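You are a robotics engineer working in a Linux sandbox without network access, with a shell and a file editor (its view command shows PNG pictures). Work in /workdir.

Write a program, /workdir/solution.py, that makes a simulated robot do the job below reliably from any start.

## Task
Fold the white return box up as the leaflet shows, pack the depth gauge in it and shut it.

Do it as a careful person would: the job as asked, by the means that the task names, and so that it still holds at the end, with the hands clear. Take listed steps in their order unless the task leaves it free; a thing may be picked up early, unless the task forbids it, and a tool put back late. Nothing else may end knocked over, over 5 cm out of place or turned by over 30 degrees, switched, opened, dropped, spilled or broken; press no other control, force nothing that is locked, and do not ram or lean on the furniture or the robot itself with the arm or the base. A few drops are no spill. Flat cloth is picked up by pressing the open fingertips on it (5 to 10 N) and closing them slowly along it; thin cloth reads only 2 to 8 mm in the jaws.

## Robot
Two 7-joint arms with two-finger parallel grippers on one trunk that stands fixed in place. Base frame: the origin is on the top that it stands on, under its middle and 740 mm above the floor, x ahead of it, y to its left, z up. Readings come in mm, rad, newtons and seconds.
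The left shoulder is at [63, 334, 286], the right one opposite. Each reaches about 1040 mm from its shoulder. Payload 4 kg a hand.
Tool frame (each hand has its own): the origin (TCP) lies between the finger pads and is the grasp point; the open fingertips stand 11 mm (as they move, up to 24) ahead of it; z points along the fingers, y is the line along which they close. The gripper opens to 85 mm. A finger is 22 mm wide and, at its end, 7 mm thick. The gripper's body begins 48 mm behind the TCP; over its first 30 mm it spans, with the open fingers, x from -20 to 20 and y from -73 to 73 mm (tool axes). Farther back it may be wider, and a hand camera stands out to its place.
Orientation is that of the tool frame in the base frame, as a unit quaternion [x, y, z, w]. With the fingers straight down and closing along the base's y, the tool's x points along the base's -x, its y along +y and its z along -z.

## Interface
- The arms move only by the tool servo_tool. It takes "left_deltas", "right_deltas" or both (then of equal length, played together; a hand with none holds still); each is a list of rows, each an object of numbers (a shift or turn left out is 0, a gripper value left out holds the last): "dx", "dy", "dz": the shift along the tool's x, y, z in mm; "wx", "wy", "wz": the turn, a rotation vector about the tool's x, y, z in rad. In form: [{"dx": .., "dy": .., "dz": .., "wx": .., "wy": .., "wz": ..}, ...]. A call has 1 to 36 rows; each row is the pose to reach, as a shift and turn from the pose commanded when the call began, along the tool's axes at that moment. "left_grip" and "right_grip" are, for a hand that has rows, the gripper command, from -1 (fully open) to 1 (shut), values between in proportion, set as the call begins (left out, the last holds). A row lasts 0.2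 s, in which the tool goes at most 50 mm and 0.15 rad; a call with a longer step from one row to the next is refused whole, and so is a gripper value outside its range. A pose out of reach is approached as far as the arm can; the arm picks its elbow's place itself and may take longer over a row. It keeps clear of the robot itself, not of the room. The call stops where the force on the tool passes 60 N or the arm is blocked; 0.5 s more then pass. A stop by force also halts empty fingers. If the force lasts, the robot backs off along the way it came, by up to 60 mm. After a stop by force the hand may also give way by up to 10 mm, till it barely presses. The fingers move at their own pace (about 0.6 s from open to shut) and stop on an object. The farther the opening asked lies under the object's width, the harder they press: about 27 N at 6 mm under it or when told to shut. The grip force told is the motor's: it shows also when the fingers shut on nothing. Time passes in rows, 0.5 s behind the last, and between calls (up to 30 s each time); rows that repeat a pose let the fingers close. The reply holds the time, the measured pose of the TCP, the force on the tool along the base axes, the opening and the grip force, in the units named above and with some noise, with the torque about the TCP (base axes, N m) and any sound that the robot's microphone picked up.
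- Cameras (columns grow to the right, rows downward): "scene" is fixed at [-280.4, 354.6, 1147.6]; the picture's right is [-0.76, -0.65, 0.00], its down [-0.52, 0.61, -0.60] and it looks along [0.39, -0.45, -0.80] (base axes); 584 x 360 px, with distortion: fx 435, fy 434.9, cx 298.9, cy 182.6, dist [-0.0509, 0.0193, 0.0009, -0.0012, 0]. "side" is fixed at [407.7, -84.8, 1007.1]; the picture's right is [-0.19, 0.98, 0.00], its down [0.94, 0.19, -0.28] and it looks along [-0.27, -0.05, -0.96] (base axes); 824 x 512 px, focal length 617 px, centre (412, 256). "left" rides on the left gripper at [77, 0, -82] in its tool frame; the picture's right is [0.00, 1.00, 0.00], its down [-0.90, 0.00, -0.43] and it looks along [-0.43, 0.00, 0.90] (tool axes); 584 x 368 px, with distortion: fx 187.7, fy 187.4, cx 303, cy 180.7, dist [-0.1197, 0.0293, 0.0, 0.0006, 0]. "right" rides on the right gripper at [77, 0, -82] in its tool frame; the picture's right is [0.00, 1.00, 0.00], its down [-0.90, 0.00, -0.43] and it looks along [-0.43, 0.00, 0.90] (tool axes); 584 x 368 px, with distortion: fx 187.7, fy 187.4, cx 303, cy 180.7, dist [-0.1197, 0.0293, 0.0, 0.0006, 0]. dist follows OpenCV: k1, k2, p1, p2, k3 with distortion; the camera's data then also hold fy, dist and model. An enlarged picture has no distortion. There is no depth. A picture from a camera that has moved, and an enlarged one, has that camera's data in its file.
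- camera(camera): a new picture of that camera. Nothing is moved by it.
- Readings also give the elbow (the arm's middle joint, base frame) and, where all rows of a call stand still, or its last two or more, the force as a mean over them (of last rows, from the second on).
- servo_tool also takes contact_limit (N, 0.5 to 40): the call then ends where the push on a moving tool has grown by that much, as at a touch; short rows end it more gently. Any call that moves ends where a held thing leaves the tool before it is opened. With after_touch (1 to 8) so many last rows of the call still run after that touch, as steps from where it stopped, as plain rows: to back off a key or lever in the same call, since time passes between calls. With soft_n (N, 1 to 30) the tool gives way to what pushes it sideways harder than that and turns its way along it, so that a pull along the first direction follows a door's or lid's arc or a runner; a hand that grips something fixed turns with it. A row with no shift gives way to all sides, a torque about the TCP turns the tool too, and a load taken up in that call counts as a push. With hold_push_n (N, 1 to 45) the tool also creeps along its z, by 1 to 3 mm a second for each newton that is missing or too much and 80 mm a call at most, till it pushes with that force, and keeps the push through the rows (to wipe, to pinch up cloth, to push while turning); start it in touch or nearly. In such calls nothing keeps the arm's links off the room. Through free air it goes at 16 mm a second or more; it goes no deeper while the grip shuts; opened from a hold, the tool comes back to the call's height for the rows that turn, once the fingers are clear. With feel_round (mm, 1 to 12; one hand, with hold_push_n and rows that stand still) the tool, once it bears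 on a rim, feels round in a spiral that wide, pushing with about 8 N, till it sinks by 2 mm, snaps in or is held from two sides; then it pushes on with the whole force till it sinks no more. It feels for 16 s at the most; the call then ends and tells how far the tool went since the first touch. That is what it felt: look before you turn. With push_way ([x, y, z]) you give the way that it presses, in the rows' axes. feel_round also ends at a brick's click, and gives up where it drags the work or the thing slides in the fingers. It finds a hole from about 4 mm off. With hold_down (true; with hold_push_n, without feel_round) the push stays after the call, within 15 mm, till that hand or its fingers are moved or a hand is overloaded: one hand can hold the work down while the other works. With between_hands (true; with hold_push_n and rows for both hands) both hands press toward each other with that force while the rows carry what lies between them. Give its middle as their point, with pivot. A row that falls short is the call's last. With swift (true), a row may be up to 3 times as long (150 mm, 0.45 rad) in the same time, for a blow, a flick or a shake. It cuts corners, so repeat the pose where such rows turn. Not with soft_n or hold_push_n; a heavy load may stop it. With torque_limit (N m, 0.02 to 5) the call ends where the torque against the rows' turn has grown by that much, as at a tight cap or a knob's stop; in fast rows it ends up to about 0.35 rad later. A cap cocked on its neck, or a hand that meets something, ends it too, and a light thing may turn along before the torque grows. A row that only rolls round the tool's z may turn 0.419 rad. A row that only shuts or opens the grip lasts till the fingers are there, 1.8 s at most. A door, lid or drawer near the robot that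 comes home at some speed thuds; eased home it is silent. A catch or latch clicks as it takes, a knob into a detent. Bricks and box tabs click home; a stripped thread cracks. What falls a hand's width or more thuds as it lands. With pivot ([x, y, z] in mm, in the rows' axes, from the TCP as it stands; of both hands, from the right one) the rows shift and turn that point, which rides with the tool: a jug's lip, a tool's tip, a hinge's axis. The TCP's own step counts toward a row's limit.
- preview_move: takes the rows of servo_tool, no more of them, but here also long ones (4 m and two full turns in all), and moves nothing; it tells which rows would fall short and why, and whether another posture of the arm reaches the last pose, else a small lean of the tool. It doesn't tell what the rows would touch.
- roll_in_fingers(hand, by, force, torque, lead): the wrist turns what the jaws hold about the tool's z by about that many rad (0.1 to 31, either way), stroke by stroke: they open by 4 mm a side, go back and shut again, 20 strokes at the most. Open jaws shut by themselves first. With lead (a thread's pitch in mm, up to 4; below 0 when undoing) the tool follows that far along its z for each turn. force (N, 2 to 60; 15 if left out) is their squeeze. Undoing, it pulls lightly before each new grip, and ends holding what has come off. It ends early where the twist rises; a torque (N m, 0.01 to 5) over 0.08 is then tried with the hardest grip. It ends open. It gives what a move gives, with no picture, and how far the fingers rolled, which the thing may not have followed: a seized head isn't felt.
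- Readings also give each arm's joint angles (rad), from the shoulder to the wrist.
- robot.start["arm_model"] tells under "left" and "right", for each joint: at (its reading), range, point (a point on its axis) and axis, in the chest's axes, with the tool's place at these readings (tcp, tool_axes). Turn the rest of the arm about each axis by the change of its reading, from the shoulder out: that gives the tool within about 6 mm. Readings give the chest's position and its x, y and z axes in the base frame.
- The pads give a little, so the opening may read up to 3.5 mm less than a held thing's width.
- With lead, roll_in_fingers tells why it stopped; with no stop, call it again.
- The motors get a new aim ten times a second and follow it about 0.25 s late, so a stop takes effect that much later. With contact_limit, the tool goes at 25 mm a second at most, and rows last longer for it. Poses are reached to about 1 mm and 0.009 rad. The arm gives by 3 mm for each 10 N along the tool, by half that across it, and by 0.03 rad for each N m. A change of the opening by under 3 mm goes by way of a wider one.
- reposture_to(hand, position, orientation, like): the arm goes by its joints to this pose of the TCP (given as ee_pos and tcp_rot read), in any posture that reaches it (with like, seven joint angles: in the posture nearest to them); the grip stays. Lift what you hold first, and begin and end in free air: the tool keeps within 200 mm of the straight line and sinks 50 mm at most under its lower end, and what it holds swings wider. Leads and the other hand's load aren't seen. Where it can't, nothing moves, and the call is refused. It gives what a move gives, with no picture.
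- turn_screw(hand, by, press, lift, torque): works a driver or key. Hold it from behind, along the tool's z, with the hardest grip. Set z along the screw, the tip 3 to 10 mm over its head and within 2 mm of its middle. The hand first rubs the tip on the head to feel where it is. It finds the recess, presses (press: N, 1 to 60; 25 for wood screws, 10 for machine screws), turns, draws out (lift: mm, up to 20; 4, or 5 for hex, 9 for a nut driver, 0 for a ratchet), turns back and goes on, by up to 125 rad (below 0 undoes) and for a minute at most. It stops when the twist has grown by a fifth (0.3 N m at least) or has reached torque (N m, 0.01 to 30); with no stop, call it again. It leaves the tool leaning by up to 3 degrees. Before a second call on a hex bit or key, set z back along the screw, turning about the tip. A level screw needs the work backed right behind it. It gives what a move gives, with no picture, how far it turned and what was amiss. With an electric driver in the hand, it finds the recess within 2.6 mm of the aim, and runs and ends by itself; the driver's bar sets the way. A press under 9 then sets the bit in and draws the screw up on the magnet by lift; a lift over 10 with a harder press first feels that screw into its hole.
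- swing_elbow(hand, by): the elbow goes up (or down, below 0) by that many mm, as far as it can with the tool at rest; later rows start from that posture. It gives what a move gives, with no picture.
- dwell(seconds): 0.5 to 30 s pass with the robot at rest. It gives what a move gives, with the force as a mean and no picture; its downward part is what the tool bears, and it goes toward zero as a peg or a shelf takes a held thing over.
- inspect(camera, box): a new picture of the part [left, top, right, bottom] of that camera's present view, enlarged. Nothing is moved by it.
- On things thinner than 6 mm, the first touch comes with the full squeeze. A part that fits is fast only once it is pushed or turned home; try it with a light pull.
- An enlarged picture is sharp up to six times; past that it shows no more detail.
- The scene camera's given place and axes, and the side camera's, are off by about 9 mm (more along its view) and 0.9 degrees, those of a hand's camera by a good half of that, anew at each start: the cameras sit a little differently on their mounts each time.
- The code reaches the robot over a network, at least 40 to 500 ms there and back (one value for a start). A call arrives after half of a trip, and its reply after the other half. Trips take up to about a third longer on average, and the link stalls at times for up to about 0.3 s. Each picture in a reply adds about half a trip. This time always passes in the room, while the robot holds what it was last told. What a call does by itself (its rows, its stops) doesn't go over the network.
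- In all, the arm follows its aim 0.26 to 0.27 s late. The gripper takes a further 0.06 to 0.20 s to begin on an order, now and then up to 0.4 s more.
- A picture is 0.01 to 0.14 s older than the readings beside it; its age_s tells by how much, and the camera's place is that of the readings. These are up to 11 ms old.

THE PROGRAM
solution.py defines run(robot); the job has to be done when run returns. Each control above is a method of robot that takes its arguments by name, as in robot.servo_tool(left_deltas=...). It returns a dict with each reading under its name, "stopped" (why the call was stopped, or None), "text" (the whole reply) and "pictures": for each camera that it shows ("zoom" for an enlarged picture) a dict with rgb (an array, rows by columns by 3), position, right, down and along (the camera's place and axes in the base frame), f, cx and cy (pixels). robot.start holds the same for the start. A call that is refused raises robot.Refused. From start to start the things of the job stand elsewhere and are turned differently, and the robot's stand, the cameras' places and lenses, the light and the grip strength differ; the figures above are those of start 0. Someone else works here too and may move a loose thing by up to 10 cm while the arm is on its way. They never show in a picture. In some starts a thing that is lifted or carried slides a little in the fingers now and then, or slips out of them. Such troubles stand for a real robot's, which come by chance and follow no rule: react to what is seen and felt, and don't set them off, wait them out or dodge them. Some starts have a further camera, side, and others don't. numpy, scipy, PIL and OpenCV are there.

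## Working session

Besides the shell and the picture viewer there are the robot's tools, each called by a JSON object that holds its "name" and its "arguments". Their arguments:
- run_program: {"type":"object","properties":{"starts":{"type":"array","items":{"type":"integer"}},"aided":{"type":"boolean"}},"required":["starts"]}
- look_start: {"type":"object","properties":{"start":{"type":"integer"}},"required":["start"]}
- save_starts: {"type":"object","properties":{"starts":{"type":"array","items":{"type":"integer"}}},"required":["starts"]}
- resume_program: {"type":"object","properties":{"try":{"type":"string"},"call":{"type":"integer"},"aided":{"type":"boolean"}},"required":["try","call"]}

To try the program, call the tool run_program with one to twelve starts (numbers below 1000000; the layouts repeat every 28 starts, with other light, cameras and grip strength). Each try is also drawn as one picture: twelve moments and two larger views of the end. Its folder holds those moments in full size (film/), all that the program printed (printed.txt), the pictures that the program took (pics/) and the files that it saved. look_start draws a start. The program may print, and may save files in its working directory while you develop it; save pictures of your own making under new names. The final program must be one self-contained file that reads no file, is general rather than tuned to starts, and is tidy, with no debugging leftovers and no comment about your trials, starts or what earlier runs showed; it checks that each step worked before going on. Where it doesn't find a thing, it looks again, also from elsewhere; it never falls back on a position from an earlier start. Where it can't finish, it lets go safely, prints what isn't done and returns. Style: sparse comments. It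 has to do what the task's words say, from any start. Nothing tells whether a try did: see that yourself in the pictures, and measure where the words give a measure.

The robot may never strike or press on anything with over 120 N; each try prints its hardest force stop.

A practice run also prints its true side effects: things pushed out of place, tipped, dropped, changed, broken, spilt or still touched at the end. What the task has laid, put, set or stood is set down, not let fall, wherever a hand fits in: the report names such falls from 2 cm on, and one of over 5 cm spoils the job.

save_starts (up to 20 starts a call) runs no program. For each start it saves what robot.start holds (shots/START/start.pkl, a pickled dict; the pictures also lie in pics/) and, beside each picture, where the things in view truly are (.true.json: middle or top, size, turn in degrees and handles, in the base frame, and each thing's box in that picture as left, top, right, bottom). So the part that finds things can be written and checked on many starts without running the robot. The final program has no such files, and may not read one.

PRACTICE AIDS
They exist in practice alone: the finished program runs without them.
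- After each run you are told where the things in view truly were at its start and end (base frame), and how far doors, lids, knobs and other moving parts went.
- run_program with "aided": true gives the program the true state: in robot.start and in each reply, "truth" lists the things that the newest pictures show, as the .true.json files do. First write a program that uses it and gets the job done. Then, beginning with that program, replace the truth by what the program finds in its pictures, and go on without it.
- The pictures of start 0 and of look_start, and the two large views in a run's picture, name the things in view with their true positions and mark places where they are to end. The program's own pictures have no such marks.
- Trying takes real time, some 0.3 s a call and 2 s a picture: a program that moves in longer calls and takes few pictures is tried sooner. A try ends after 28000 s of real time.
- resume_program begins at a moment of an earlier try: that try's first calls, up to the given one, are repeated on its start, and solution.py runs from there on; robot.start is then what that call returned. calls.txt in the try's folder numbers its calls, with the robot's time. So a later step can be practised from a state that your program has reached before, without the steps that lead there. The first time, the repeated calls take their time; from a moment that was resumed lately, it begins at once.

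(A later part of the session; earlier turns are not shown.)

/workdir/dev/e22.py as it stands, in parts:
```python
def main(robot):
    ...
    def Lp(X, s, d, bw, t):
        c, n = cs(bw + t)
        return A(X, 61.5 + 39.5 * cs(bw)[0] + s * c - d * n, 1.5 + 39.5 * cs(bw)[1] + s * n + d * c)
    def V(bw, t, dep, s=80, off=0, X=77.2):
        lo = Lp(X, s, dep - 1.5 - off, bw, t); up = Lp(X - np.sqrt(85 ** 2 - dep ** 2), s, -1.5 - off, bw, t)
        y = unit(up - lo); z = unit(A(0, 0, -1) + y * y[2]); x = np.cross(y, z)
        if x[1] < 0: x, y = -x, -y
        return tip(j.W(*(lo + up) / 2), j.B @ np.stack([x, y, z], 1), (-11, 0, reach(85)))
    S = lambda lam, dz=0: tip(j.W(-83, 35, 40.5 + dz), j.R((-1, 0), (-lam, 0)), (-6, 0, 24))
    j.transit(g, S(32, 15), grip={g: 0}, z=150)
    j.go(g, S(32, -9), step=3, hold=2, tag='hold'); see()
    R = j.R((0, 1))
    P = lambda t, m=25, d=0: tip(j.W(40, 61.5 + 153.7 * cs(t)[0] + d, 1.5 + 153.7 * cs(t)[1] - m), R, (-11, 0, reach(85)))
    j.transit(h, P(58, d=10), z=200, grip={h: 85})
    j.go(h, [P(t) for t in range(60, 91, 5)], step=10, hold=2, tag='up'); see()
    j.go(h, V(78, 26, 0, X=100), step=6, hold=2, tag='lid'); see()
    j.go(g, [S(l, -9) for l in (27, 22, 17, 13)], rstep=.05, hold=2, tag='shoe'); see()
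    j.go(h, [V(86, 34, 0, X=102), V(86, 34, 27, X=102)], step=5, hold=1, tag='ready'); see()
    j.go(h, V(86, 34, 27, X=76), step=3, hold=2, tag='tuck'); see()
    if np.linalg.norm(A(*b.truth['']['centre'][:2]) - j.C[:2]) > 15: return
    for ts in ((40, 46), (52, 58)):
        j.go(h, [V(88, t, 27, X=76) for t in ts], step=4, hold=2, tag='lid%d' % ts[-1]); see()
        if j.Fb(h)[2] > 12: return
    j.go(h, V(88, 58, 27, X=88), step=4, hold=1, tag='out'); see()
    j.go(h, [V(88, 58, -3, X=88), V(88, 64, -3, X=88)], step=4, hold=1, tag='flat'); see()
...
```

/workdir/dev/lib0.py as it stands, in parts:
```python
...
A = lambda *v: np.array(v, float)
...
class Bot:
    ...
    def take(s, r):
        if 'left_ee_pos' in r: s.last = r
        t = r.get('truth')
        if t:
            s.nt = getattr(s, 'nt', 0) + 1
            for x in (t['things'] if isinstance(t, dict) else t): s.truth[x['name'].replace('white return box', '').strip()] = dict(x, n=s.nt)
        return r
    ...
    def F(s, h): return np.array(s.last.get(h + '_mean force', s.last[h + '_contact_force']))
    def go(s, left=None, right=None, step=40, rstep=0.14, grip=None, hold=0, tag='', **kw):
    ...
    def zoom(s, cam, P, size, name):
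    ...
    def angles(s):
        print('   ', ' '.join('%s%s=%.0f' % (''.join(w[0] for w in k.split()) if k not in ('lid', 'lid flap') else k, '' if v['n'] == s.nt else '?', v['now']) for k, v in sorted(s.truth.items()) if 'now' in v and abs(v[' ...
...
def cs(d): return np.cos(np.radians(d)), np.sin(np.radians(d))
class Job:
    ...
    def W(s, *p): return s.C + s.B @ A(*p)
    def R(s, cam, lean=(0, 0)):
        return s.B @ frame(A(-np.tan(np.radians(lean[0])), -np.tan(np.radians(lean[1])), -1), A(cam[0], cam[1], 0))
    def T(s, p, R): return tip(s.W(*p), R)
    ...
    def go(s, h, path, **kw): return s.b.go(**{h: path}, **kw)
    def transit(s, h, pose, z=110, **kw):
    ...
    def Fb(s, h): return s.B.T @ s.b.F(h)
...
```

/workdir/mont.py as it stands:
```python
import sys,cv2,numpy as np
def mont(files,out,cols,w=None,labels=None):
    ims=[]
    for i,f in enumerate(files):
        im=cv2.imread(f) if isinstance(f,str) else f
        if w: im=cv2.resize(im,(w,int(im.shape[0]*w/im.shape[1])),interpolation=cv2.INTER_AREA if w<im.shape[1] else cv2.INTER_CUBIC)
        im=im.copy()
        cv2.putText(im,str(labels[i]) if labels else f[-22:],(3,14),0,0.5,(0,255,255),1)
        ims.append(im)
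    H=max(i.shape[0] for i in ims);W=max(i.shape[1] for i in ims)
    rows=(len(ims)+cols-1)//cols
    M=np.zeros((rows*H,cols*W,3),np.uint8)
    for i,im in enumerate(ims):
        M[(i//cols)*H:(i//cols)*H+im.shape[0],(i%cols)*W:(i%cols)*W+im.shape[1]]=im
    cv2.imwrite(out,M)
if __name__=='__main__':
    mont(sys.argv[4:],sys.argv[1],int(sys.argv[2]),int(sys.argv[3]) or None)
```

View /workdir/v/a.png

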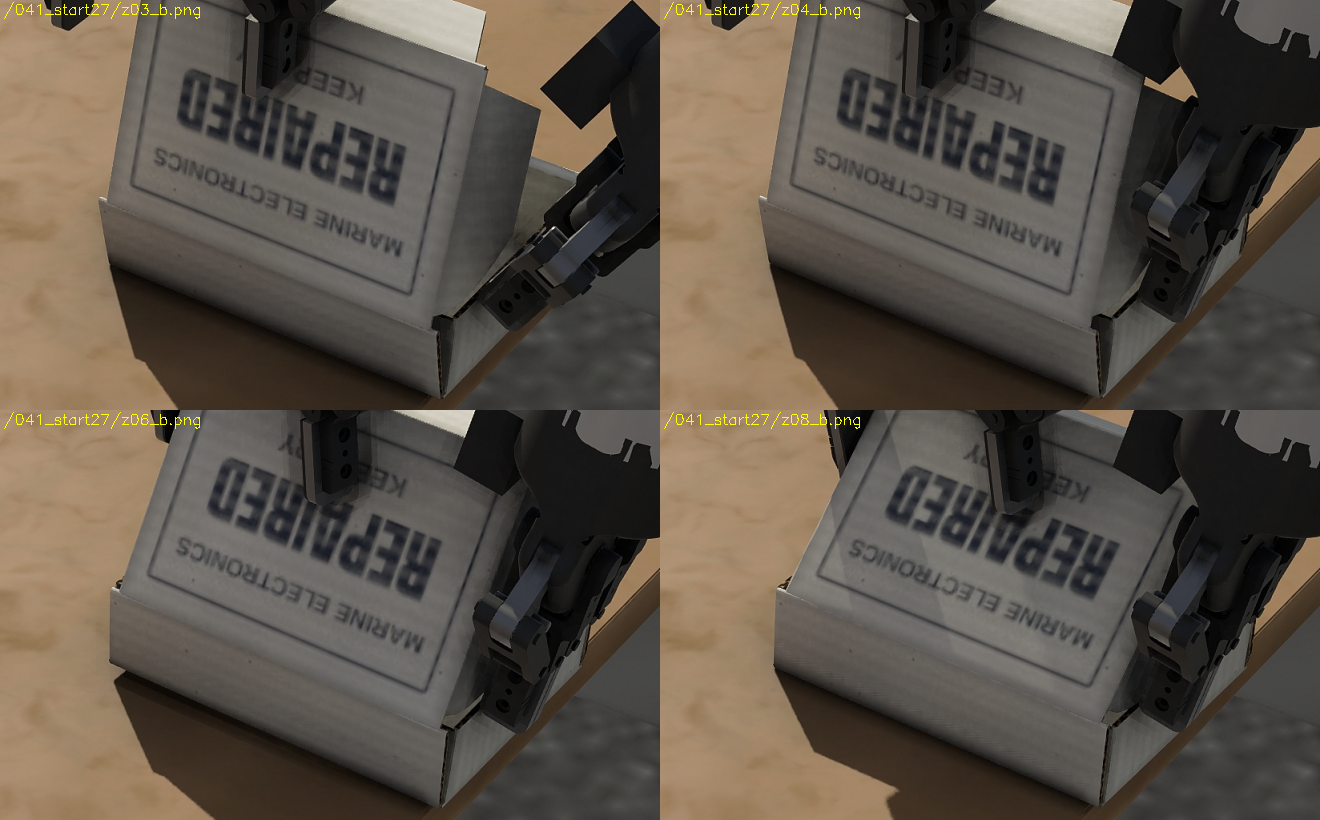

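```bash
cd /workdir; python3 - <<'E'
s=open('dev/e22.py').read()
s=s.replace("j.W(-83, 35, 40.5 + dz), j.R((-1, 0), (-lam, 0)), (-6, 0, 24)","j.W(-82, 22, 40.5 + dz), j.R((-1, 0), (-lam, 0)), (-1, 0, 24)")
s=s.replace("S(32,","S(38,").replace("(27, 22, 17, 13)","(33, 28, 23, 19)").replace("S(13","S(19")
s=s.replace("V(78, 26, 0, X=100)","V(83, 30, 0, X=100)")
open('dev/e22.py','w').write(s)
E
cat dev/lib0.py dev/e22.py > solution.py
```

```text
(no output)
```

{"name": "resume_program", "arguments": {"try": "035_start27", "call": 223, "aided": true}}

```text
start 27: the program ran to its end; ended at 504 s after 36 calls; force stops 0; side effects: return box lid is still touched; picture: runs/042_start27/film.png
truly, at the start (base frame, mm): white return box middle [241.0, -110.0, 2.0], turned 81.0 degrees; depth gauge middle [244.0, 254.0, 10.0], turned 22.0 degrees; white return box inside top [240.0, -110.0, 3.0], turned 81.0 degrees; white return box inner wall middle [366.0, -131.0, 2.0], turned to -0.0 degrees (shut 90.0, open 0.0); white return box wall top middle [344.0, -127.0, 2.0], turned to -0.0 degrees (shut 90.0, open 0.0); white return box left front ear middle [306.0, -223.0, 2.0], turned to -0.0 degrees (shut 90.0, open 0.0); white return box front wall middle [321.0, -123.0, 2.0], turned to -0.0 degrees (shut 90.0, open 0.0); white return box right front ear middle [339.0, -24.0, 2.0], turned to -0.0 degrees (shut 90.0, open 0.0); white return box left side middle [225.0, -210.0, 2.0], turned to 0.0 degrees (shut 90.0, open 0.0); white return box right side middle [257.0, -10.0, 2.0], turned to 0.0 degrees (shut 90.0, open 0.0)
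truly, at the end (base frame, mm): white return box middle [269.0, 101.0, 2.0], turned 177.0 degrees; depth gauge middle [269.0, 101.0, 13.0], turned -3.0 degrees; white return box lid middle [269.0, 92.0, 62.0], turned to 66.6 degrees (shut 90.0, open 0.0); white return box right lid wing middle [191.0, 104.0, 50.0], turned to 86.3 degrees (shut 90.0, open 0.0); white return box left lid wing middle [347.0, 96.0, 50.0], turned to 85.9 degrees (shut 90.0, open 0.0); white return box lid flap middle [272.0, 155.0, 73.0], turned to 69.5 degrees (shut 90.0, open 0.0); white return box right side middle [187.0, 105.0, 21.0], turned to 89.1 degrees (shut 90.0, open 0.0); white return box right back ear middle [207.0, 46.0, 21.0], turned to 90.0 degrees (shut 90.0, open 0.0); white return box left side middle [351.0, 97.0, 21.0], turned to 88.6 degrees (shut 90.0, open 0.0); white return box wall top middle [272.0, 160.0, 41.0], turned to 85.8 degrees (shut 90.0, open 0.0); white return box back wall middle [266.0, 40.0, 21.0], turned to 90.6 degrees (shut 90.0, open 0.0); white return box inner wall middle [272.0, 156.0, 22.0], turned to 93.2 degrees (shut 90.0, open 0.0); white return box front wall middle [272.0, 163.0, 21.0], turned to 89.2 degrees (shut 90.0, open 0.0); white return box left back ear middle [326.0, 40.0, 21.0], turned to 90.0 degrees (shut 90.0, open 0.0); white return box left front ear middle [329.0, 157.0, 22.0], turned to 89.5 degrees (shut 90.0, open 0.0)
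truly, parts that move: white return box inner wall turns from 90 (shut) to 0 (open) degrees: -0 at the start, -0 to 93.3 on the way, 93.2 at the end; white return box wall top turns from 90 (shut) to 0 (open) degrees: -0 at the start, -0 to 85.8 on the way, 85.8 at the end; white return box left front ear turns from 90 (shut) to 0 (open) degrees: -0 at the start, -0 to 89.5 on the way, 89.5 at the end; white return box front wall turns from 90 (shut) to 0 (open) degrees: -0 at the start, -0 to 89.2 on the way, 89.2 at the end; white return box right front ear turns from 90 (shut) to 0 (open) degrees: -0 at the start, -0 to -0 on the way, -0 at the end; white return box left side turns from 90 (shut) to 0 (open) degrees: 0 at the start, 0 to 88.8 on the way, 88.6 at the end; white return box right side turns from 90 (shut) to 0 (open) degrees: 0 at the start, 0 to 89.2 on the way, 89.1 at the end; white return box left back ear turns from 90 (shut) to 0 (open) degrees: 85 at the start, 85 to 90.1 on the way, 90 at the end
hold    t=453.5 | l err[ 3.1 -0.5  6.7] 0.4d F[ 2.5  0.2 13.9] o0.0  
    bw=48 fw=89 iw=93 lbe=85 llw=62 ls=89 lid=20 lid flap=70 rbe=85 rlw=65 rs=89 wt=86 [274.0, 95.0, 2.0] -180.0 0
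    bw=72 lbe=88 lid=26 rbe=88 [273.0, 95.0, 2.0] 180.0 0
lid     t=463.2 | r err[1.3 0.3 0.6] 0.2d F[ 0.2 -0.5 -0. ] o85.2  
    bw=82 lid=30 [273.0, 96.0, 2.0] 180.0 0
shoe    t=465.9 | l err[ 3.7 -0.4  6.7] 0.6d F[ 2.4 -0.5 13.1] o0.0  
    llw=72 [272.0, 97.0, 2.0] 179.0 0
ready   t=468.2 | r err[ 0.9 -0.3  0.5] 0.5d F[ 0.3 -1.4  0.3] o85.2  
    bw=86 llw=75 [272.0, 98.0, 2.0] 178.0 0
tuck    t=471.1 | r err[0.8 0.2 0.6] 0.2d F[-2.8 -0.1  1.4] o85.2  
    llw=77 lid=33 rlw=98 [272.0, 98.0, 3.0] 178.0 1
lid46   t=473.6 | r err[1.1 0.1 1.4] 0.3d F[-3.6 -0.3  1.9] o85.2  
    bw=90 lbe=90 llw=84 lid=40 rbe=90 rlw=101 [272.0, 98.0, 2.0] 178.0 0
lid58   t=475.9 | r err[1.5 0.2 1.3] 0.5d F[-1.8 -0.1  1.6] o85.2  
    llw=89 lid=51 [272.0, 98.0, 2.0] 178.0 0
out     t=477.7 | r err[1.8 0.1 1. ] 0.5d F[-0.2 -1.8  0.8] o85.2  
    rlw=86 [272.0, 98.0, 2.0] 178.0 0
flat    t=480.2 | r err[ 2.  -0.3  1.9] 0.2d F[ 0.  -0.5  2.5] o85.7  
    lid=58 [272.0, 99.0, 2.0] 178.0 0
leave   t=483.5 | l err[0.5 1.3 1.2] 0.2d F[ 0.4  0.6 -0.4] o0.0  
    lfe=90 llw=86 [269.0, 101.0, 2.0] 177.0 0
lid72   t=485.0 | r err[ 1.8 -1.5  0.4] 0.3d F[0.3 0.4 2.3] o85.2  
    lid=66 [269.0, 101.0, 2.0] 177.0 0
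68 [-0.44, -0.28, 0.86]    lid=62 [269.0, 101.0, 2.0] 177.0 0
62 [0.08, -0.38, 0.64]    lid=57 [269.0, 101.0, 2.0] 177.0 0
73 [0.28, -0.45, 1.3]    lid=67 [269.0, 101.0, 2.0] 177.0 0
```

```bash
cd /workdir; tail -3 runs/042_start27/calls.txt; cat > dev/e23.py <<'E'
def main(robot):
    b = Bot(robot); j = Job(b, (269, 101), 177)
    def see(p=(0, -10, 50), c='side', z=280):
        b.zoom(c, j.W(*p), z, 'b'); b.angles()
    h, g = 'right', 'left'
    def Lp(X, s, d, bw, t):
        c, n = cs(bw + t)
        return A(X, 61.5 + 39.5 * cs(bw)[0] + s * c - d * n, 1.5 + 39.5 * cs(bw)[1] + s * n + d * c)
    p0, R0 = b.cmd[h]
    U = lambda t: (p0 + j.B @ (Lp(0, 76, 0, 91, t) - Lp(0, 76, 0, 91, 66.6)), R0)
    Rg = j.R((0, -1), (-20, -33))
    j.go(h, U(69), step=3, hold=1, grip={h: 85})
    j.transit(g, j.T((0, -92, 53), Rg), grip={g: 0}, z=100); see()
    j.go(g, j.T((0, -57, 53), Rg), step=4, hold=2, tag='tuck'); see()
    j.go(h, [U(73), U(77)], step=3, hold=2, tag='lid77'); see()
    if j.Fb(h)[2] > 14: return
    j.go(g, j.T((0, -90, 56), Rg), step=5, hold=2, tag='away'); see()
    for t in (83, 90, 95):
        j.go(h, U(t), step=3, hold=2, tag='lid%d' % t)
        for k in range(2): b.take(robot.dwell(seconds=2)); print(np.round(b.F(h), 2).tolist(), end='')
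        see()
    for t in (92, 88, 84, 78, 70):
        j.go(h, U(t), step=3, hold=2, tag='lid%d' % t); see()
        for k in range(2): b.take(robot.dwell(seconds=3)); print(np.round(b.F(h), 2).tolist(), end='')
        see()
    b.take(robot.dwell(seconds=20)); see()
E
cat dev/lib0.py dev/e23.py > solution.py
```

```text
257 499.6 s servo_tool
258 504.1 s dwell
259 504.2 s inspect
```

```bash
cd /workdir; ls; ls dev runs | head -100; cat dev/lib0.py
```

```text
cam.py
dev
mont.py
pics
runs
shots
solution.py
start0
v
dev:
e1.py
e10.py
e11.py
e12.py
e13.py
e14.py
e15.py
e16.py
e17.py
e18.py
e19.py
e2.py
e20.py
e21.py
e22.py
e23.py
e3.py
e4.py
e5.py
e6.py
e7.py
e8.py
e9.py
lib0.py

runs:
003_start6
003_start7
004_start8
005_start27
006_start27
007_start27
008_start27
009_start27
010_start27
011_start27
012_start27
013_start27
014_start27
015_start27
016_start27
017_start27
018_start27
019_start27
020_start27
021_start27
022_start27
023_start27
024_start27
025_start27
026_start27
027_start27
028_start27
029_start27
030_start27
031_start27
032_start27
033_start27
034_start27
035_start27
036_start27
037_start27
038_start27
039_start27
040_start27
041_start27
042_start27
import numpy as np, cv2, time
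from scipy.spatial.transform import Rotation as Rot
np.set_printoptions(precision=1, suppress=True, linewidth=200)
A = lambda *v: np.array(v, float)
def rv(v): return Rot.from_rotvec(v).as_matrix()
def rlog(R): return Rot.from_matrix(R).as_rotvec()
def rz(d): return rv(A(0, 0, np.radians(d)))
def rx(d): return rv(A(np.radians(d), 0, 0))
def ry(d): return rv(A(0, np.radians(d), 0))
def unit(v): return np.asarray(v, float) / np.linalg.norm(v)
def frame(z, x):
    z = unit(z); x = unit(np.asarray(x, float) - z * np.dot(x, z))
    return np.stack([x, np.cross(z, x), z], 1)
def gripv(mm): return float(np.clip(1 - mm / 42.5, -1, 1))
class Stop(Exception): pass
def run(robot):
    try: main(robot)
    except Stop: print('STOP')
class Bot:
    def __init__(s, robot):
        s.r = robot; s.last = robot.start; s.cmd = {}; s.truth = {}; s.shown = {}; s.n = 0; s.cams = {k: v for k, v in robot.start.get('pictures', {}).items() if k in ('scene', 'side')}
        s.take(robot.start)
        for h in ('left', 'right'): s.sync(h)
    def take(s, r):
        if 'left_ee_pos' in r: s.last = r
        t = r.get('truth')
        if t:
            s.nt = getattr(s, 'nt', 0) + 1
            for x in (t['things'] if isinstance(t, dict) else t): s.truth[x['name'].replace('white return box', '').strip()] = dict(x, n=s.nt)
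        return r
    def pose(s, h): return np.array(s.last[h + '_ee_pos']), Rot.from_quat(s.last[h + '_tcp_rot']).as_matrix()
    def sync(s, h): s.cmd[h] = s.pose(h)
    def F(s, h): return np.array(s.last.get(h + '_mean force', s.last[h + '_contact_force']))
    def go(s, left=None, right=None, step=40, rstep=0.14, grip=None, hold=0, tag='', **kw):
        paths = {h: [s.cmd[h]] + (p if isinstance(p, list) else [p]) for h, p in (('left', left), ('right', right)) if p is not None}
        n = max(len(p) for p in paths.values())
        for p in paths.values(): p += [p[-1]] * (n - len(p))
        rows = {h: [] for h in paths}
        for i in range(1, n):
            k = 1
            for p in paths.values():
                k = max(k, int(np.ceil(np.linalg.norm(p[i][0] - p[i-1][0]) / step)), int(np.ceil(np.linalg.norm(rlog(p[i-1][1].T @ p[i][1])) / rstep)))
            for h, p in paths.items():
                w = rlog(p[i-1][1].T @ p[i][1])
                rows[h] += [(p[i-1][0] + (p[i][0] - p[i-1][0]) * j / k, p[i-1][1] @ rv(w * j / k)) for j in range(1, k + 1)]
        for h in rows: rows[h] += [rows[h][-1]] * hold
        N = len(next(iter(rows.values())))
        for a in range(0, N, 36):
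            args = dict(kw)
            for h in rows:
                p0, R0 = s.cmd[h]
                args[h + '_deltas'] = [dict(zip(('dx', 'dy', 'dz', 'wx', 'wy', 'wz'), map(float, np.r_[R0.T @ (p - p0), rlog(R0.T @ R)]))) for p, R in rows[h][a:a + 36]]
                if grip and h in grip: args[h + '_grip'] = gripv(grip[h])
            r = s.take(s.r.servo_tool(**args))
            for h in rows:
                s.cmd[h] = rows[h][a:a + 36][-1]
                if 'hold_push_n' in kw: s.sync(h)
            if r['stopped']:
                for h in ('left', 'right'): s.sync(h)
                break
        extra = [l for l in r['text'].split('\n') if not l.startswith(('left_', 'right_', 'time', 'chest', 'left joints', 'right joints', 'heard', 'stops so'))]
        if extra: print('TEXT', extra)
        if tag not in ('transit', 'up', '') or r['stopped'] or 'reach' in r['text'] or r.get('heard'): print('%-7s t=%.1f' % (tag, r['time']), *['| %s err%s %.1fd F%s o%.1f' % (h[0], s.pose(h)[0] - rows[h][-1][0], np.degrees(np.linalg.norm(rlog(s.pose(h)[1].T @ rows[h][-1][1]))), s.F(h), r[h + '_opening']) for h in rows], (r['stopped'] or '')[:60], r.get('heard', '') or '')
        if 'out of reach' in r['text']: raise Stop
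        return r
    def zoom(s, cam, P, size, name):
        if cam not in s.cams: s.cams[cam] = s.take(s.r.camera(camera=cam))['pictures'][cam]
        c = s.cams[cam]
        d = np.asarray(P) - c['position']; z = d @ c['along']
        u, v, w = c['f'] * (d @ c['right']) / z + c['cx'], c['f'] * (d @ c['down']) / z + c['cy'], c['f'] * size / z / 2
        H, W = c['rgb'].shape[:2]
        r = s.take(s.r.inspect(camera=cam, box=[int(max(0, u - w)), int(max(0, v - w * .62)), int(min(W, u + w)), int(min(H, v + w * .62))]))
        s.n += 1
        cv2.imwrite('z%02d_%s.png' % (s.n, name), r['pictures']['zoom']['rgb'][..., ::-1])
        return r
    def angles(s):
        print('   ', ' '.join('%s%s=%.0f' % (''.join(w[0] for w in k.split()) if k not in ('lid', 'lid flap') else k, '' if v['n'] == s.nt else '?', v['now']) for k, v in sorted(s.truth.items()) if 'now' in v and abs(v['now'] - s.shown.get(k, 0)) > 1.5 and not s.shown.update({k: v['now']})), s.truth['']['centre'], s.truth['']['yaw'], s.truth['']['tilt'])
    def box(s):
        T = s.truth['']; C = A(*T['centre'][:2], 0); B = rz(T['yaw'])
        return (lambda *p: C + B @ A(*p)), B
    def look(s, cam='scene'):
        s.take(s.r.camera(camera=cam)); s.angles()
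def tip(P, R, off=(0, 0, 24)): return np.asarray(P, float) - R @ A(*off), R
def cs(d): return np.cos(np.radians(d)), np.sin(np.radians(d))
class Job:
    def __init__(s, b, C, yaw):
        s.b = b; s.set(C, yaw)
    def set(s, C, yaw): s.C = A(C[0], C[1], 0); s.B = rz(yaw)
    def W(s, *p): return s.C + s.B @ A(*p)
    def R(s, cam, lean=(0, 0)):
        return s.B @ frame(A(-np.tan(np.radians(lean[0])), -np.tan(np.radians(lean[1])), -1), A(cam[0], cam[1], 0))
    def T(s, p, R): return tip(s.W(*p), R)
    def tipof(s, h):
        p, R = s.b.pose(h); return s.B.T @ (p + R @ A(0, 0, 24) - s.C)
    def see(s, cam='scene', p=(0, 0, 20), size=400, name='b'):
        s.b.zoom(cam, s.W(*p), size, name); s.b.angles()
        s.set(s.b.truth['']['centre'], s.b.truth['']['yaw'])
    def go(s, h, path, **kw): return s.b.go(**{h: path}, **kw)
    def transit(s, h, pose, z=110, **kw):
        p0, R0 = s.b.cmd[h]; p1, R1 = pose
        hi = lambda p: A(p[0], p[1], max(p[2], z))
        lim = s.b.last.get(h + " joints allow a turn about the tool's z of") or s.lim.get(h, [6, -6]) if hasattr(s, 'lim') else s.b.last.get(h + " joints allow a turn about the tool's z of", [6, -6])
        x = R0.T @ R1[:, 0]; roll = np.arctan2(x[1], x[0])
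        if roll > lim[0]: roll -= 2 * np.pi
        elif roll < lim[1]: roll += 2 * np.pi
        Re = R1 @ rv(A(0, 0, -roll)); w = rlog(R0.T @ Re)
        path = [(hi(p0), R0)] + [(hi(p0) + (hi(p1) - hi(p0)) * t, R0 @ rv(w * t) @ rv(A(0, 0, roll * t))) for t in (.25, .5, .75, 1)] + [pose]
        r = s.go(h, path, hold=2, tag='transit', **kw)
        s.b.sync(h)
        return r
    def Fb(s, h): return s.B.T @ s.b.F(h)
    def hold(s, h, p, R, n=25):
        s.transit(h, s.T((p[0], p[1], 12), R), grip={h: 0})
        q = A(p[0], p[1], -3)
        s.go(h, s.T(q, R), step=4, hold=2)
        for k in range(1):
            q += 0.35 * (s.Fb(h) - A(0, 0, n))
            s.go(h, s.T(q, R), step=4, hold=2, tag='press')
    def lift(s, h, H, d, L, R, n=16, upto=55, first=28):
        P = lambda r, z: s.T((H[0] + d[0] * (r + 11), H[1] + d[1] * (r + 11), z), R)
        fo = lambda: s.Fb(h)[:2] @ A(*d)
        s.transit(h, P(L + 6, 6), grip={h: 0})
        for attempt in range(3):
            r = L - 5
            s.go(h, [P(L + 6, -0.3), P(L + 3, -0.3), P(r, -0.3)], step=3, hold=2)
            for k in range(3):
                if fo() > n - 2: break
                r -= (n - fo()) * 0.5
                s.go(h, P(r, -0.3), step=3, hold=2)
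            e = (s.tipof(h)[:2] - H) @ A(*d) - 11
            print('   edge %.1f r %.1f z %.1f' % (e, r, s.tipof(h)[2]), s.Fb(h), end=' ')
            arc = lambda t: P(r - L * (1 - cs(t)[0]), L * cs(t)[1])
            s.go(h, [arc(t) for t in np.linspace(0, first, 8)], hold=3)
            print(s.Fb(h), end=' '); ok = fo() > 4
            s.go(h, [P(L + 6, L * cs(first)[1] - 3), P(L + 6, 0.5)], step=8)
            if ok: break
            n += 3
        t0 = 11
        arc = lambda t: P(L * cs(t)[0] - 5, 0.5 + L * (cs(t)[1] - cs(t0)[1]))
        s.go(h, [P(L + 1, 0.5)] + [arc(t) for t in np.linspace(t0, upto, 9)], step=4, hold=2)
        print(s.Fb(h))
        return P
    def fold(s, P, t, L, rise=0, m=None):
        c, n = cs(t); m = m or L * cs(11)[1]; k = min(1, (t - 45) / 45)
        if t <= 90: return P(L * c - 5 + 5 * k, 0.5 + L * n - m + rise * k)
        return P((L - m) * c + 1.5 * n - 1.5, 0.5 + rise + (L - m) * n - 1.5 * c)
    def carry(s, h, C, yaw, cam=1, X=0):
        R = s.R((cam, 0))
        s.transit(h, s.T((X, -58, 60), R), grip={h: 36})
        s.go(h, s.T((X, -58, 14), R), hold=1)
        s.go(h, s.T((X, -58, 14), R), hold=3, grip={h: 0})
        C0 = s.C[:2].copy(); y0 = np.degrees(np.arctan2(s.B[1, 0], s.B[0, 0])); path = []; yaw = y0 + (yaw - y0 + 180) % 360 - 180
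        for t in np.linspace(0, 1, 12)[1:]:
            s.set(C0 + (A(*C) - C0) * t, y0 + (yaw - y0) * t); path.append(s.T((X, -58, 14), s.R((cam, 0))))
        s.go(h, path, step=20, rstep=.1, hold=2, tag='carry')
    def letgo(s, h):
        p, R = s.b.cmd[h]
        s.go(h, (p, R), hold=2, grip={h: 36}); s.go(h, (p + A(0, 0, 70), R))
    def ear(s, h, sx, sy, R, top=152, r=32, z=7):
        def P(psi, z=z, off=14.3):
            c, n = cs(psi)
            return s.T((sx * (82 - r * n + off * c), sy * (58.2 + r * c + off * n), z), R)
        s.transit(h, P(-50, off=17), z=90)
        s.go(h, [P(t) for t in np.linspace(-40, top, 14)], hold=8)
        s.go(h, [P(t) for t in np.linspace(top - 15, 55, 6)] + [P(55, 60)])
def reach(w): return 24.1 - 55 * (1 - np.sqrt(1 - ((w / 2 - 5) / 57.15) ** 2))
```

```bash
cd /workdir; cat dev/e22.py; echo ------; cat dev/e23.py
```

```text
def main(robot):
    b = Bot(robot); j = Job(b, (274, 94.5), 180.5)
    def see(p=(0, 10, 50), c='side', z=280):
        b.zoom(c, j.W(*p), z, 'b'); b.angles()
    h, g = 'right', 'left'
    def Lp(X, s, d, bw, t):
        c, n = cs(bw + t)
        return A(X, 61.5 + 39.5 * cs(bw)[0] + s * c - d * n, 1.5 + 39.5 * cs(bw)[1] + s * n + d * c)
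    def V(bw, t, dep, s=80, off=0, X=77.2):
        lo = Lp(X, s, dep - 1.5 - off, bw, t); up = Lp(X - np.sqrt(85 ** 2 - dep ** 2), s, -1.5 - off, bw, t)
        y = unit(up - lo); z = unit(A(0, 0, -1) + y * y[2]); x = np.cross(y, z)
        if x[1] < 0: x, y = -x, -y
        return tip(j.W(*(lo + up) / 2), j.B @ np.stack([x, y, z], 1), (-11, 0, reach(85)))
    S = lambda lam, dz=0: tip(j.W(-82, 22, 40.5 + dz), j.R((-1, 0), (-lam, 0)), (-1, 0, 24))
    j.transit(g, S(38, 15), grip={g: 0}, z=150)
    j.go(g, S(38, -9), step=3, hold=2, tag='hold'); see()
    R = j.R((0, 1))
    P = lambda t, m=25, d=0: tip(j.W(40, 61.5 + 153.7 * cs(t)[0] + d, 1.5 + 153.7 * cs(t)[1] - m), R, (-11, 0, reach(85)))
    j.transit(h, P(58, d=10), z=200, grip={h: 85})
    j.go(h, [P(t) for t in range(60, 91, 5)], step=10, hold=2, tag='up'); see()
    j.go(h, V(83, 30, 0, X=100), step=6, hold=2, tag='lid'); see()
    j.go(g, [S(l, -9) for l in (33, 28, 23, 19)], rstep=.05, hold=2, tag='shoe'); see()
    j.go(h, [V(86, 34, 0, X=102), V(86, 34, 27, X=102)], step=5, hold=1, tag='ready'); see()
    j.go(h, V(86, 34, 27, X=76), step=3, hold=2, tag='tuck'); see()
    if np.linalg.norm(A(*b.truth['']['centre'][:2]) - j.C[:2]) > 15: return
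    for ts in ((40, 46), (52, 58)):
        j.go(h, [V(88, t, 27, X=76) for t in ts], step=4, hold=2, tag='lid%d' % ts[-1]); see()
        if j.Fb(h)[2] > 12: return
    j.go(h, V(88, 58, 27, X=88), step=4, hold=1, tag='out'); see()
    j.go(h, [V(88, 58, -3, X=88), V(88, 64, -3, X=88)], step=4, hold=1, tag='flat'); see()
    j.go(g, [S(19, 5), (S(19, 20)[0] + j.B @ A(-40, 0, 0), S(19)[1])], step=5, hold=1, tag='leave'); see()
    j.go(h, V(88, 72, -3, X=88), step=4, hold=1, tag='lid72'); see()
    for t in (68, 62, 73):
        j.go(h, V(88, t, -3, X=88), step=3, hold=2); b.take(robot.dwell(seconds=4)); print(t, np.round(b.F(h), 2).tolist(), end=''); see()
------
def main(robot):
    b = Bot(robot); j = Job(b, (269, 101), 177)
    def see(p=(0, -10, 50), c='side', z=280):
        b.zoom(c, j.W(*p), z, 'b'); b.angles()
    h, g = 'right', 'left'
    def Lp(X, s, d, bw, t):
        c, n = cs(bw + t)
        return A(X, 61.5 + 39.5 * cs(bw)[0] + s * c - d * n, 1.5 + 39.5 * cs(bw)[1] + s * n + d * c)
    p0, R0 = b.cmd[h]
    U = lambda t: (p0 + j.B @ (Lp(0, 76, 0, 91, t) - Lp(0, 76, 0, 91, 66.6)), R0)
    Rg = j.R((0, -1), (-20, -33))
    j.go(h, U(69), step=3, hold=1, grip={h: 85})
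    j.transit(g, j.T((0, -92, 53), Rg), grip={g: 0}, z=100); see()
    j.go(g, j.T((0, -57, 53), Rg), step=4, hold=2, tag='tuck'); see()
    j.go(h, [U(73), U(77)], step=3, hold=2, tag='lid77'); see()
    if j.Fb(h)[2] > 14: return
    j.go(g, j.T((0, -90, 56), Rg), step=5, hold=2, tag='away'); see()
    for t in (83, 90, 95):
        j.go(h, U(t), step=3, hold=2, tag='lid%d' % t)
        for k in range(2): b.take(robot.dwell(seconds=2)); print(np.round(b.F(h), 2).tolist(), end='')
        see()
    for t in (92, 88, 84, 78, 70):
        j.go(h, U(t), step=3, hold=2, tag='lid%d' % t); see()
        for k in range(2): b.take(robot.dwell(seconds=3)); print(np.round(b.F(h), 2).tolist(), end='')
        see()
    b.take(robot.dwell(seconds=20)); see()
```

{"name": "resume_program", "arguments": {"try": "042_start27", "call": 259, "aided": true}}

```text
start 27: the program ran to its end; ended at 602 s after 49 calls; force stops 0; side effects: none; picture: runs/043_start27/film.png
truly, at the start (base frame, mm): white return box middle [241.0, -110.0, 2.0], turned 81.0 degrees; depth gauge middle [244.0, 254.0, 10.0], turned 22.0 degrees; white return box inside top [240.0, -110.0, 3.0], turned 81.0 degrees; white return box inner wall middle [366.0, -131.0, 2.0], turned to -0.0 degrees (shut 90.0, open 0.0); white return box wall top middle [344.0, -127.0, 2.0], turned to -0.0 degrees (shut 90.0, open 0.0); white return box left front ear middle [306.0, -223.0, 2.0], turned to -0.0 degrees (shut 90.0, open 0.0); white return box front wall middle [321.0, -123.0, 2.0], turned to -0.0 degrees (shut 90.0, open 0.0); white return box right front ear middle [339.0, -24.0, 2.0], turned to -0.0 degrees (shut 90.0, open 0.0); white return box left side middle [225.0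, -210.0, 2.0], turned to 0.0 degrees (shut 90.0, open 0.0); white return box right side middle [257.0, -10.0, 2.0], turned to 0.0 degrees (shut 90.0, open 0.0)
truly, at the end (base frame, mm): white return box middle [197.0, 113.0, 2.0], turned -161.0 degrees; depth gauge middle [199.0, 113.0, 13.0], turned 19.0 degrees; white return box lid middle [201.0, 104.0, 54.0], turned to 81.0 degrees (shut 90.0, open 0.0); white return box left lid wing middle [272.0, 135.0, 41.0], turned to 86.3 degrees (shut 90.0, open 0.0); white return box back wall middle [219.0, 54.0, 21.0], turned to 85.2 degrees (shut 90.0, open 0.0); white return box left back ear middle [273.0, 78.0, 21.0], turned to 89.0 degrees (shut 90.0, open 0.0); white return box left front ear middle [232.0, 188.0, 22.0], turned to 89.5 degrees (shut 90.0, open 0.0); white return box left side middle [275.0, 141.0, 21.0], turned to 88.6 degrees (shut 90.0, open 0.0); white return box lid flap middle [178.0, 170.0, 64.0], turned to 26.4 degrees (shut 90.0, open 0.0); white return box wall top middle [178.0, 169.0, 41.0], turned to 85.9 degrees (shut 90.0, open 0.0); white return box inner wall middle [179.0, 165.0, 22.0], turned to 93.0 degrees (shut 90.0, open 0.0); white return box right back ear middle [161.0, 38.0, 21.0], turned to 89.0 degrees (shut 90.0, open 0.0); white return box front wall middle [177.0, 172.0, 21.0], turned to 89.2 degrees (shut 90.0, open 0.0); white return box right lid wing middle [125.0, 84.0, 41.0], turned to 86.5 degrees (shut 90.0, open 0.0); white return box right side middle [120.0, 86.0, 21.0], turned to 88.9 degrees (shut 90.0, open 0.0)
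truly, parts that move: white return box inner wall turns from 90 (shut) to 0 (open) degrees: -0 at the start, -0 to 93.3 on the way, 93 at the end; white return box wall top turns from 90 (shut) to 0 (open) degrees: -0 at the start, -0 to 85.9 on the way, 85.9 at the end; white return box left front ear turns from 90 (shut) to 0 (open) degrees: -0 at the start, -0 to 89.5 on the way, 89.5 at the end; white return box front wall turns from 90 (shut) to 0 (open) degrees: -0 at the start, -0 to 89.2 on the way, 89.2 at the end; white return box right front ear turns from 90 (shut) to 0 (open) degrees: -0 at the start, -0 to -0 on the way, -0 at the end; white return box left side turns from 90 (shut) to 0 (open) degrees: 0 at the start, 0 to 88.8 on the way, 88.6 at the end; white return box right side turns from 90 (shut) to 0 (open) degrees: 0 at the start, 0 to 89.2 on the way, 88.9 at the end; white return box left back ear turns from 90 (shut) to 0 (open) degrees: 85 at the start, 85 to 90.1 on the way, 89 at the end
    bw=89 fw=89 iw=93 lbe=89 lfe=90 llw=86 ls=89 lid=66 lid flap=69 rbe=89 rlw=86 rs=89 wt=86 [210.0, 122.0, 2.0] -155.0 0
tuck    t=512.2 | l err[1.1 0.9 0.3] 0.4d F[ 1.4  0.5 -0.1] o0.0  
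     [198.0, 113.0, 2.0] -161.0 0
lid77   t=514.1 | r err[0.4 0.9 0.1] 0.4d F[-0.2 -0.2  2.6] o85.1  
    lid=74 [198.0, 113.0, 2.0] -161.0 0
away    t=516.6 | l err[-0.3  0.4  0.1] 0.4d F[ 0.1 -0.  -0.1] o0.0  
     [198.0, 113.0, 2.0] -161.0 0
lid83   t=518.3 | r err[0.1 0.8 0.5] 0.4d F[ 0.3 -0.5  3.3] o85.1  
[0.33, -0.04, 3.23][0.25, 0.16, 2.72]    lid=81 lid flap=57 [198.0, 113.0, 2.0] -161.0 0
lid90   t=525.3 | r err[0.3 0.9 5. ] 0.4d F[-1.  -3.  11.8] o85.8  
[-0.94, -2.54, 11.49][-0.76, -2.13, 11.19]    lid=85 lid flap=31 [198.0, 113.0, 1.0] -160.0 0
lid95   t=532.1 | r err[0.7 2.1 8.8] 0.7d F[-0.1 -3.4 19.9] o85.9  
[-0.04, -2.98, 19.53][0.07, -2.58, 19.26]    lid=87 lid flap=7 [198.0, 113.0, 1.0] -160.0 0
lid92   t=538.7 | r err[0.8 2.1 5. ] 0.6d F[ 1.1 -0.3 12.1] o85.9  
     [198.0, 113.0, 1.0] -160.0 0
[0.77, -0.78, 12.35][0.79, -0.68, 12.26]     [198.0, 113.0, 1.0] -160.0 0
lid88   t=547.5 | r err[1.  1.5 0.8] 0.2d F[0.1 0.6 4.1] o85.6  
    lid flap=16 [198.0, 113.0, 2.0] -160.0 0
[0.27, 0.58, 4.41][0.11, 0.34, 4.7]    lid flap=18 [198.0, 113.0, 2.0] -161.0 0
lid84   t=556.2 | r err[ 0.  -0.  -0.3] 0.3d F[ 0.2 -0.2  0.1] o85.3  
    bw=87 lid flap=26 [198.0, 113.0, 2.0] -161.0 0
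[0.38, -0.16, 0.73][0.34, -0.28, 1.0]     [197.0, 113.0, 2.0] -161.0 0
lid78   t=565.2 | r err[ 0.3 -0.   0.4] 0.3d F[0.  0.3 0.2] o85.3  
    bw=85 lid=81 [197.0, 113.0, 2.0] -161.0 0
[0.29, 0.05, 0.63][0.32, 0.05, 0.7]     [197.0, 113.0, 2.0] -161.0 0
lid70   t=574.3 | r err[ 0.6  0.8 -0.8] 0.2d F[0.1 0.  0.1] o85.3  
     [197.0, 113.0, 2.0] -161.0 0
[0.04, -0.05, -0.1][-0.07, -0.13, 0.02]     [197.0, 113.0, 2.0] -161.0 0
     [197.0, 113.0, 2.0] -161.0 0
```

```bash
cd /workdir; head -20 runs/043_start27/printed.txt; ls runs/043_start27 runs/043_start27/pics | head -60; python3 mont.py v/a.png 4 480 runs/043_start27/z*.png
```

```text
    bw=89 fw=89 iw=93 lbe=89 lfe=90 llw=86 ls=89 lid=66 lid flap=69 rbe=89 rlw=86 rs=89 wt=86 [210.0, 122.0, 2.0] -155.0 0
tuck    t=512.2 | l err[1.1 0.9 0.3] 0.4d F[ 1.4  0.5 -0.1] o0.0  
     [198.0, 113.0, 2.0] -161.0 0
lid77   t=514.1 | r err[0.4 0.9 0.1] 0.4d F[-0.2 -0.2  2.6] o85.1  
    lid=74 [198.0, 113.0, 2.0] -161.0 0
away    t=516.6 | l err[-0.3  0.4  0.1] 0.4d F[ 0.1 -0.  -0.1] o0.0  
     [198.0, 113.0, 2.0] -161.0 0
lid83   t=518.3 | r err[0.1 0.8 0.5] 0.4d F[ 0.3 -0.5  3.3] o85.1  
[0.33, -0.04, 3.23][0.25, 0.16, 2.72]    lid=81 lid flap=57 [198.0, 113.0, 2.0] -161.0 0
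lid90   t=525.3 | r err[0.3 0.9 5. ] 0.4d F[-1.  -3.  11.8] o85.8  
[-0.94, -2.54, 11.49][-0.76, -2.13, 11.19]    lid=85 lid flap=31 [198.0, 113.0, 1.0] -160.0 0
lid95   t=532.1 | r err[0.7 2.1 8.8] 0.7d F[-0.1 -3.4 19.9] o85.9  
[-0.04, -2.98, 19.53][0.07, -2.58, 19.26]    lid=87 lid flap=7 [198.0, 113.0, 1.0] -160.0 0
lid92   t=538.7 | r err[0.8 2.1 5. ] 0.6d F[ 1.1 -0.3 12.1] o85.9  
     [198.0, 113.0, 1.0] -160.0 0
[0.77, -0.78, 12.35][0.79, -0.68, 12.26]     [198.0, 113.0, 1.0] -160.0 0
lid88   t=547.5 | r err[1.  1.5 0.8] 0.2d F[0.1 0.6 4.1] o85.6  
    lid flap=16 [198.0, 113.0, 2.0] -160.0 0
[0.27, 0.58, 4.41][0.11, 0.34, 4.7]    lid flap=18 [198.0, 113.0, 2.0] -161.0 0
lid84   t=556.2 | r err[ 0.  -0.  -0.3] 0.3d F[ 0.2 -0.2  0.1] o85.3  
runs/043_start27:
calls.txt
film
film.png
pics
printed.txt
solution.py
z01_b.png
z02_b.png
z03_b.png
z04_b.png
z05_b.png
z06_b.png
z07_b.png
z08_b.png
z09_b.png
z10_b.png
z11_b.png
z12_b.png
z13_b.png
z14_b.png
z15_b.png
z16_b.png
z17_b.png
z18_b.png

runs/043_start27/pics:
314_zoom.json
314_zoom.png
317_side.json
317_side.png
318_zoom.json
318_zoom.png
320_zoom.json
320_zoom.png
322_zoom.json
322_zoom.png
324_zoom.json
324_zoom.png
328_zoom.json
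328_zoom.png
333_zoom.json
333_zoom.png
337_zoom.json
337_zoom.png
339_zoom.json
339_zoom.png
342_zoom.json
342_zoom.png
344_zoom.json
344_zoom.png
348_zoom.json
348_zoom.png
350_zoom.json
350_zoom.png
353_zoom.json
353_zoom.png
355_zoom.json
355_zoom.png
358_zoom.json
```

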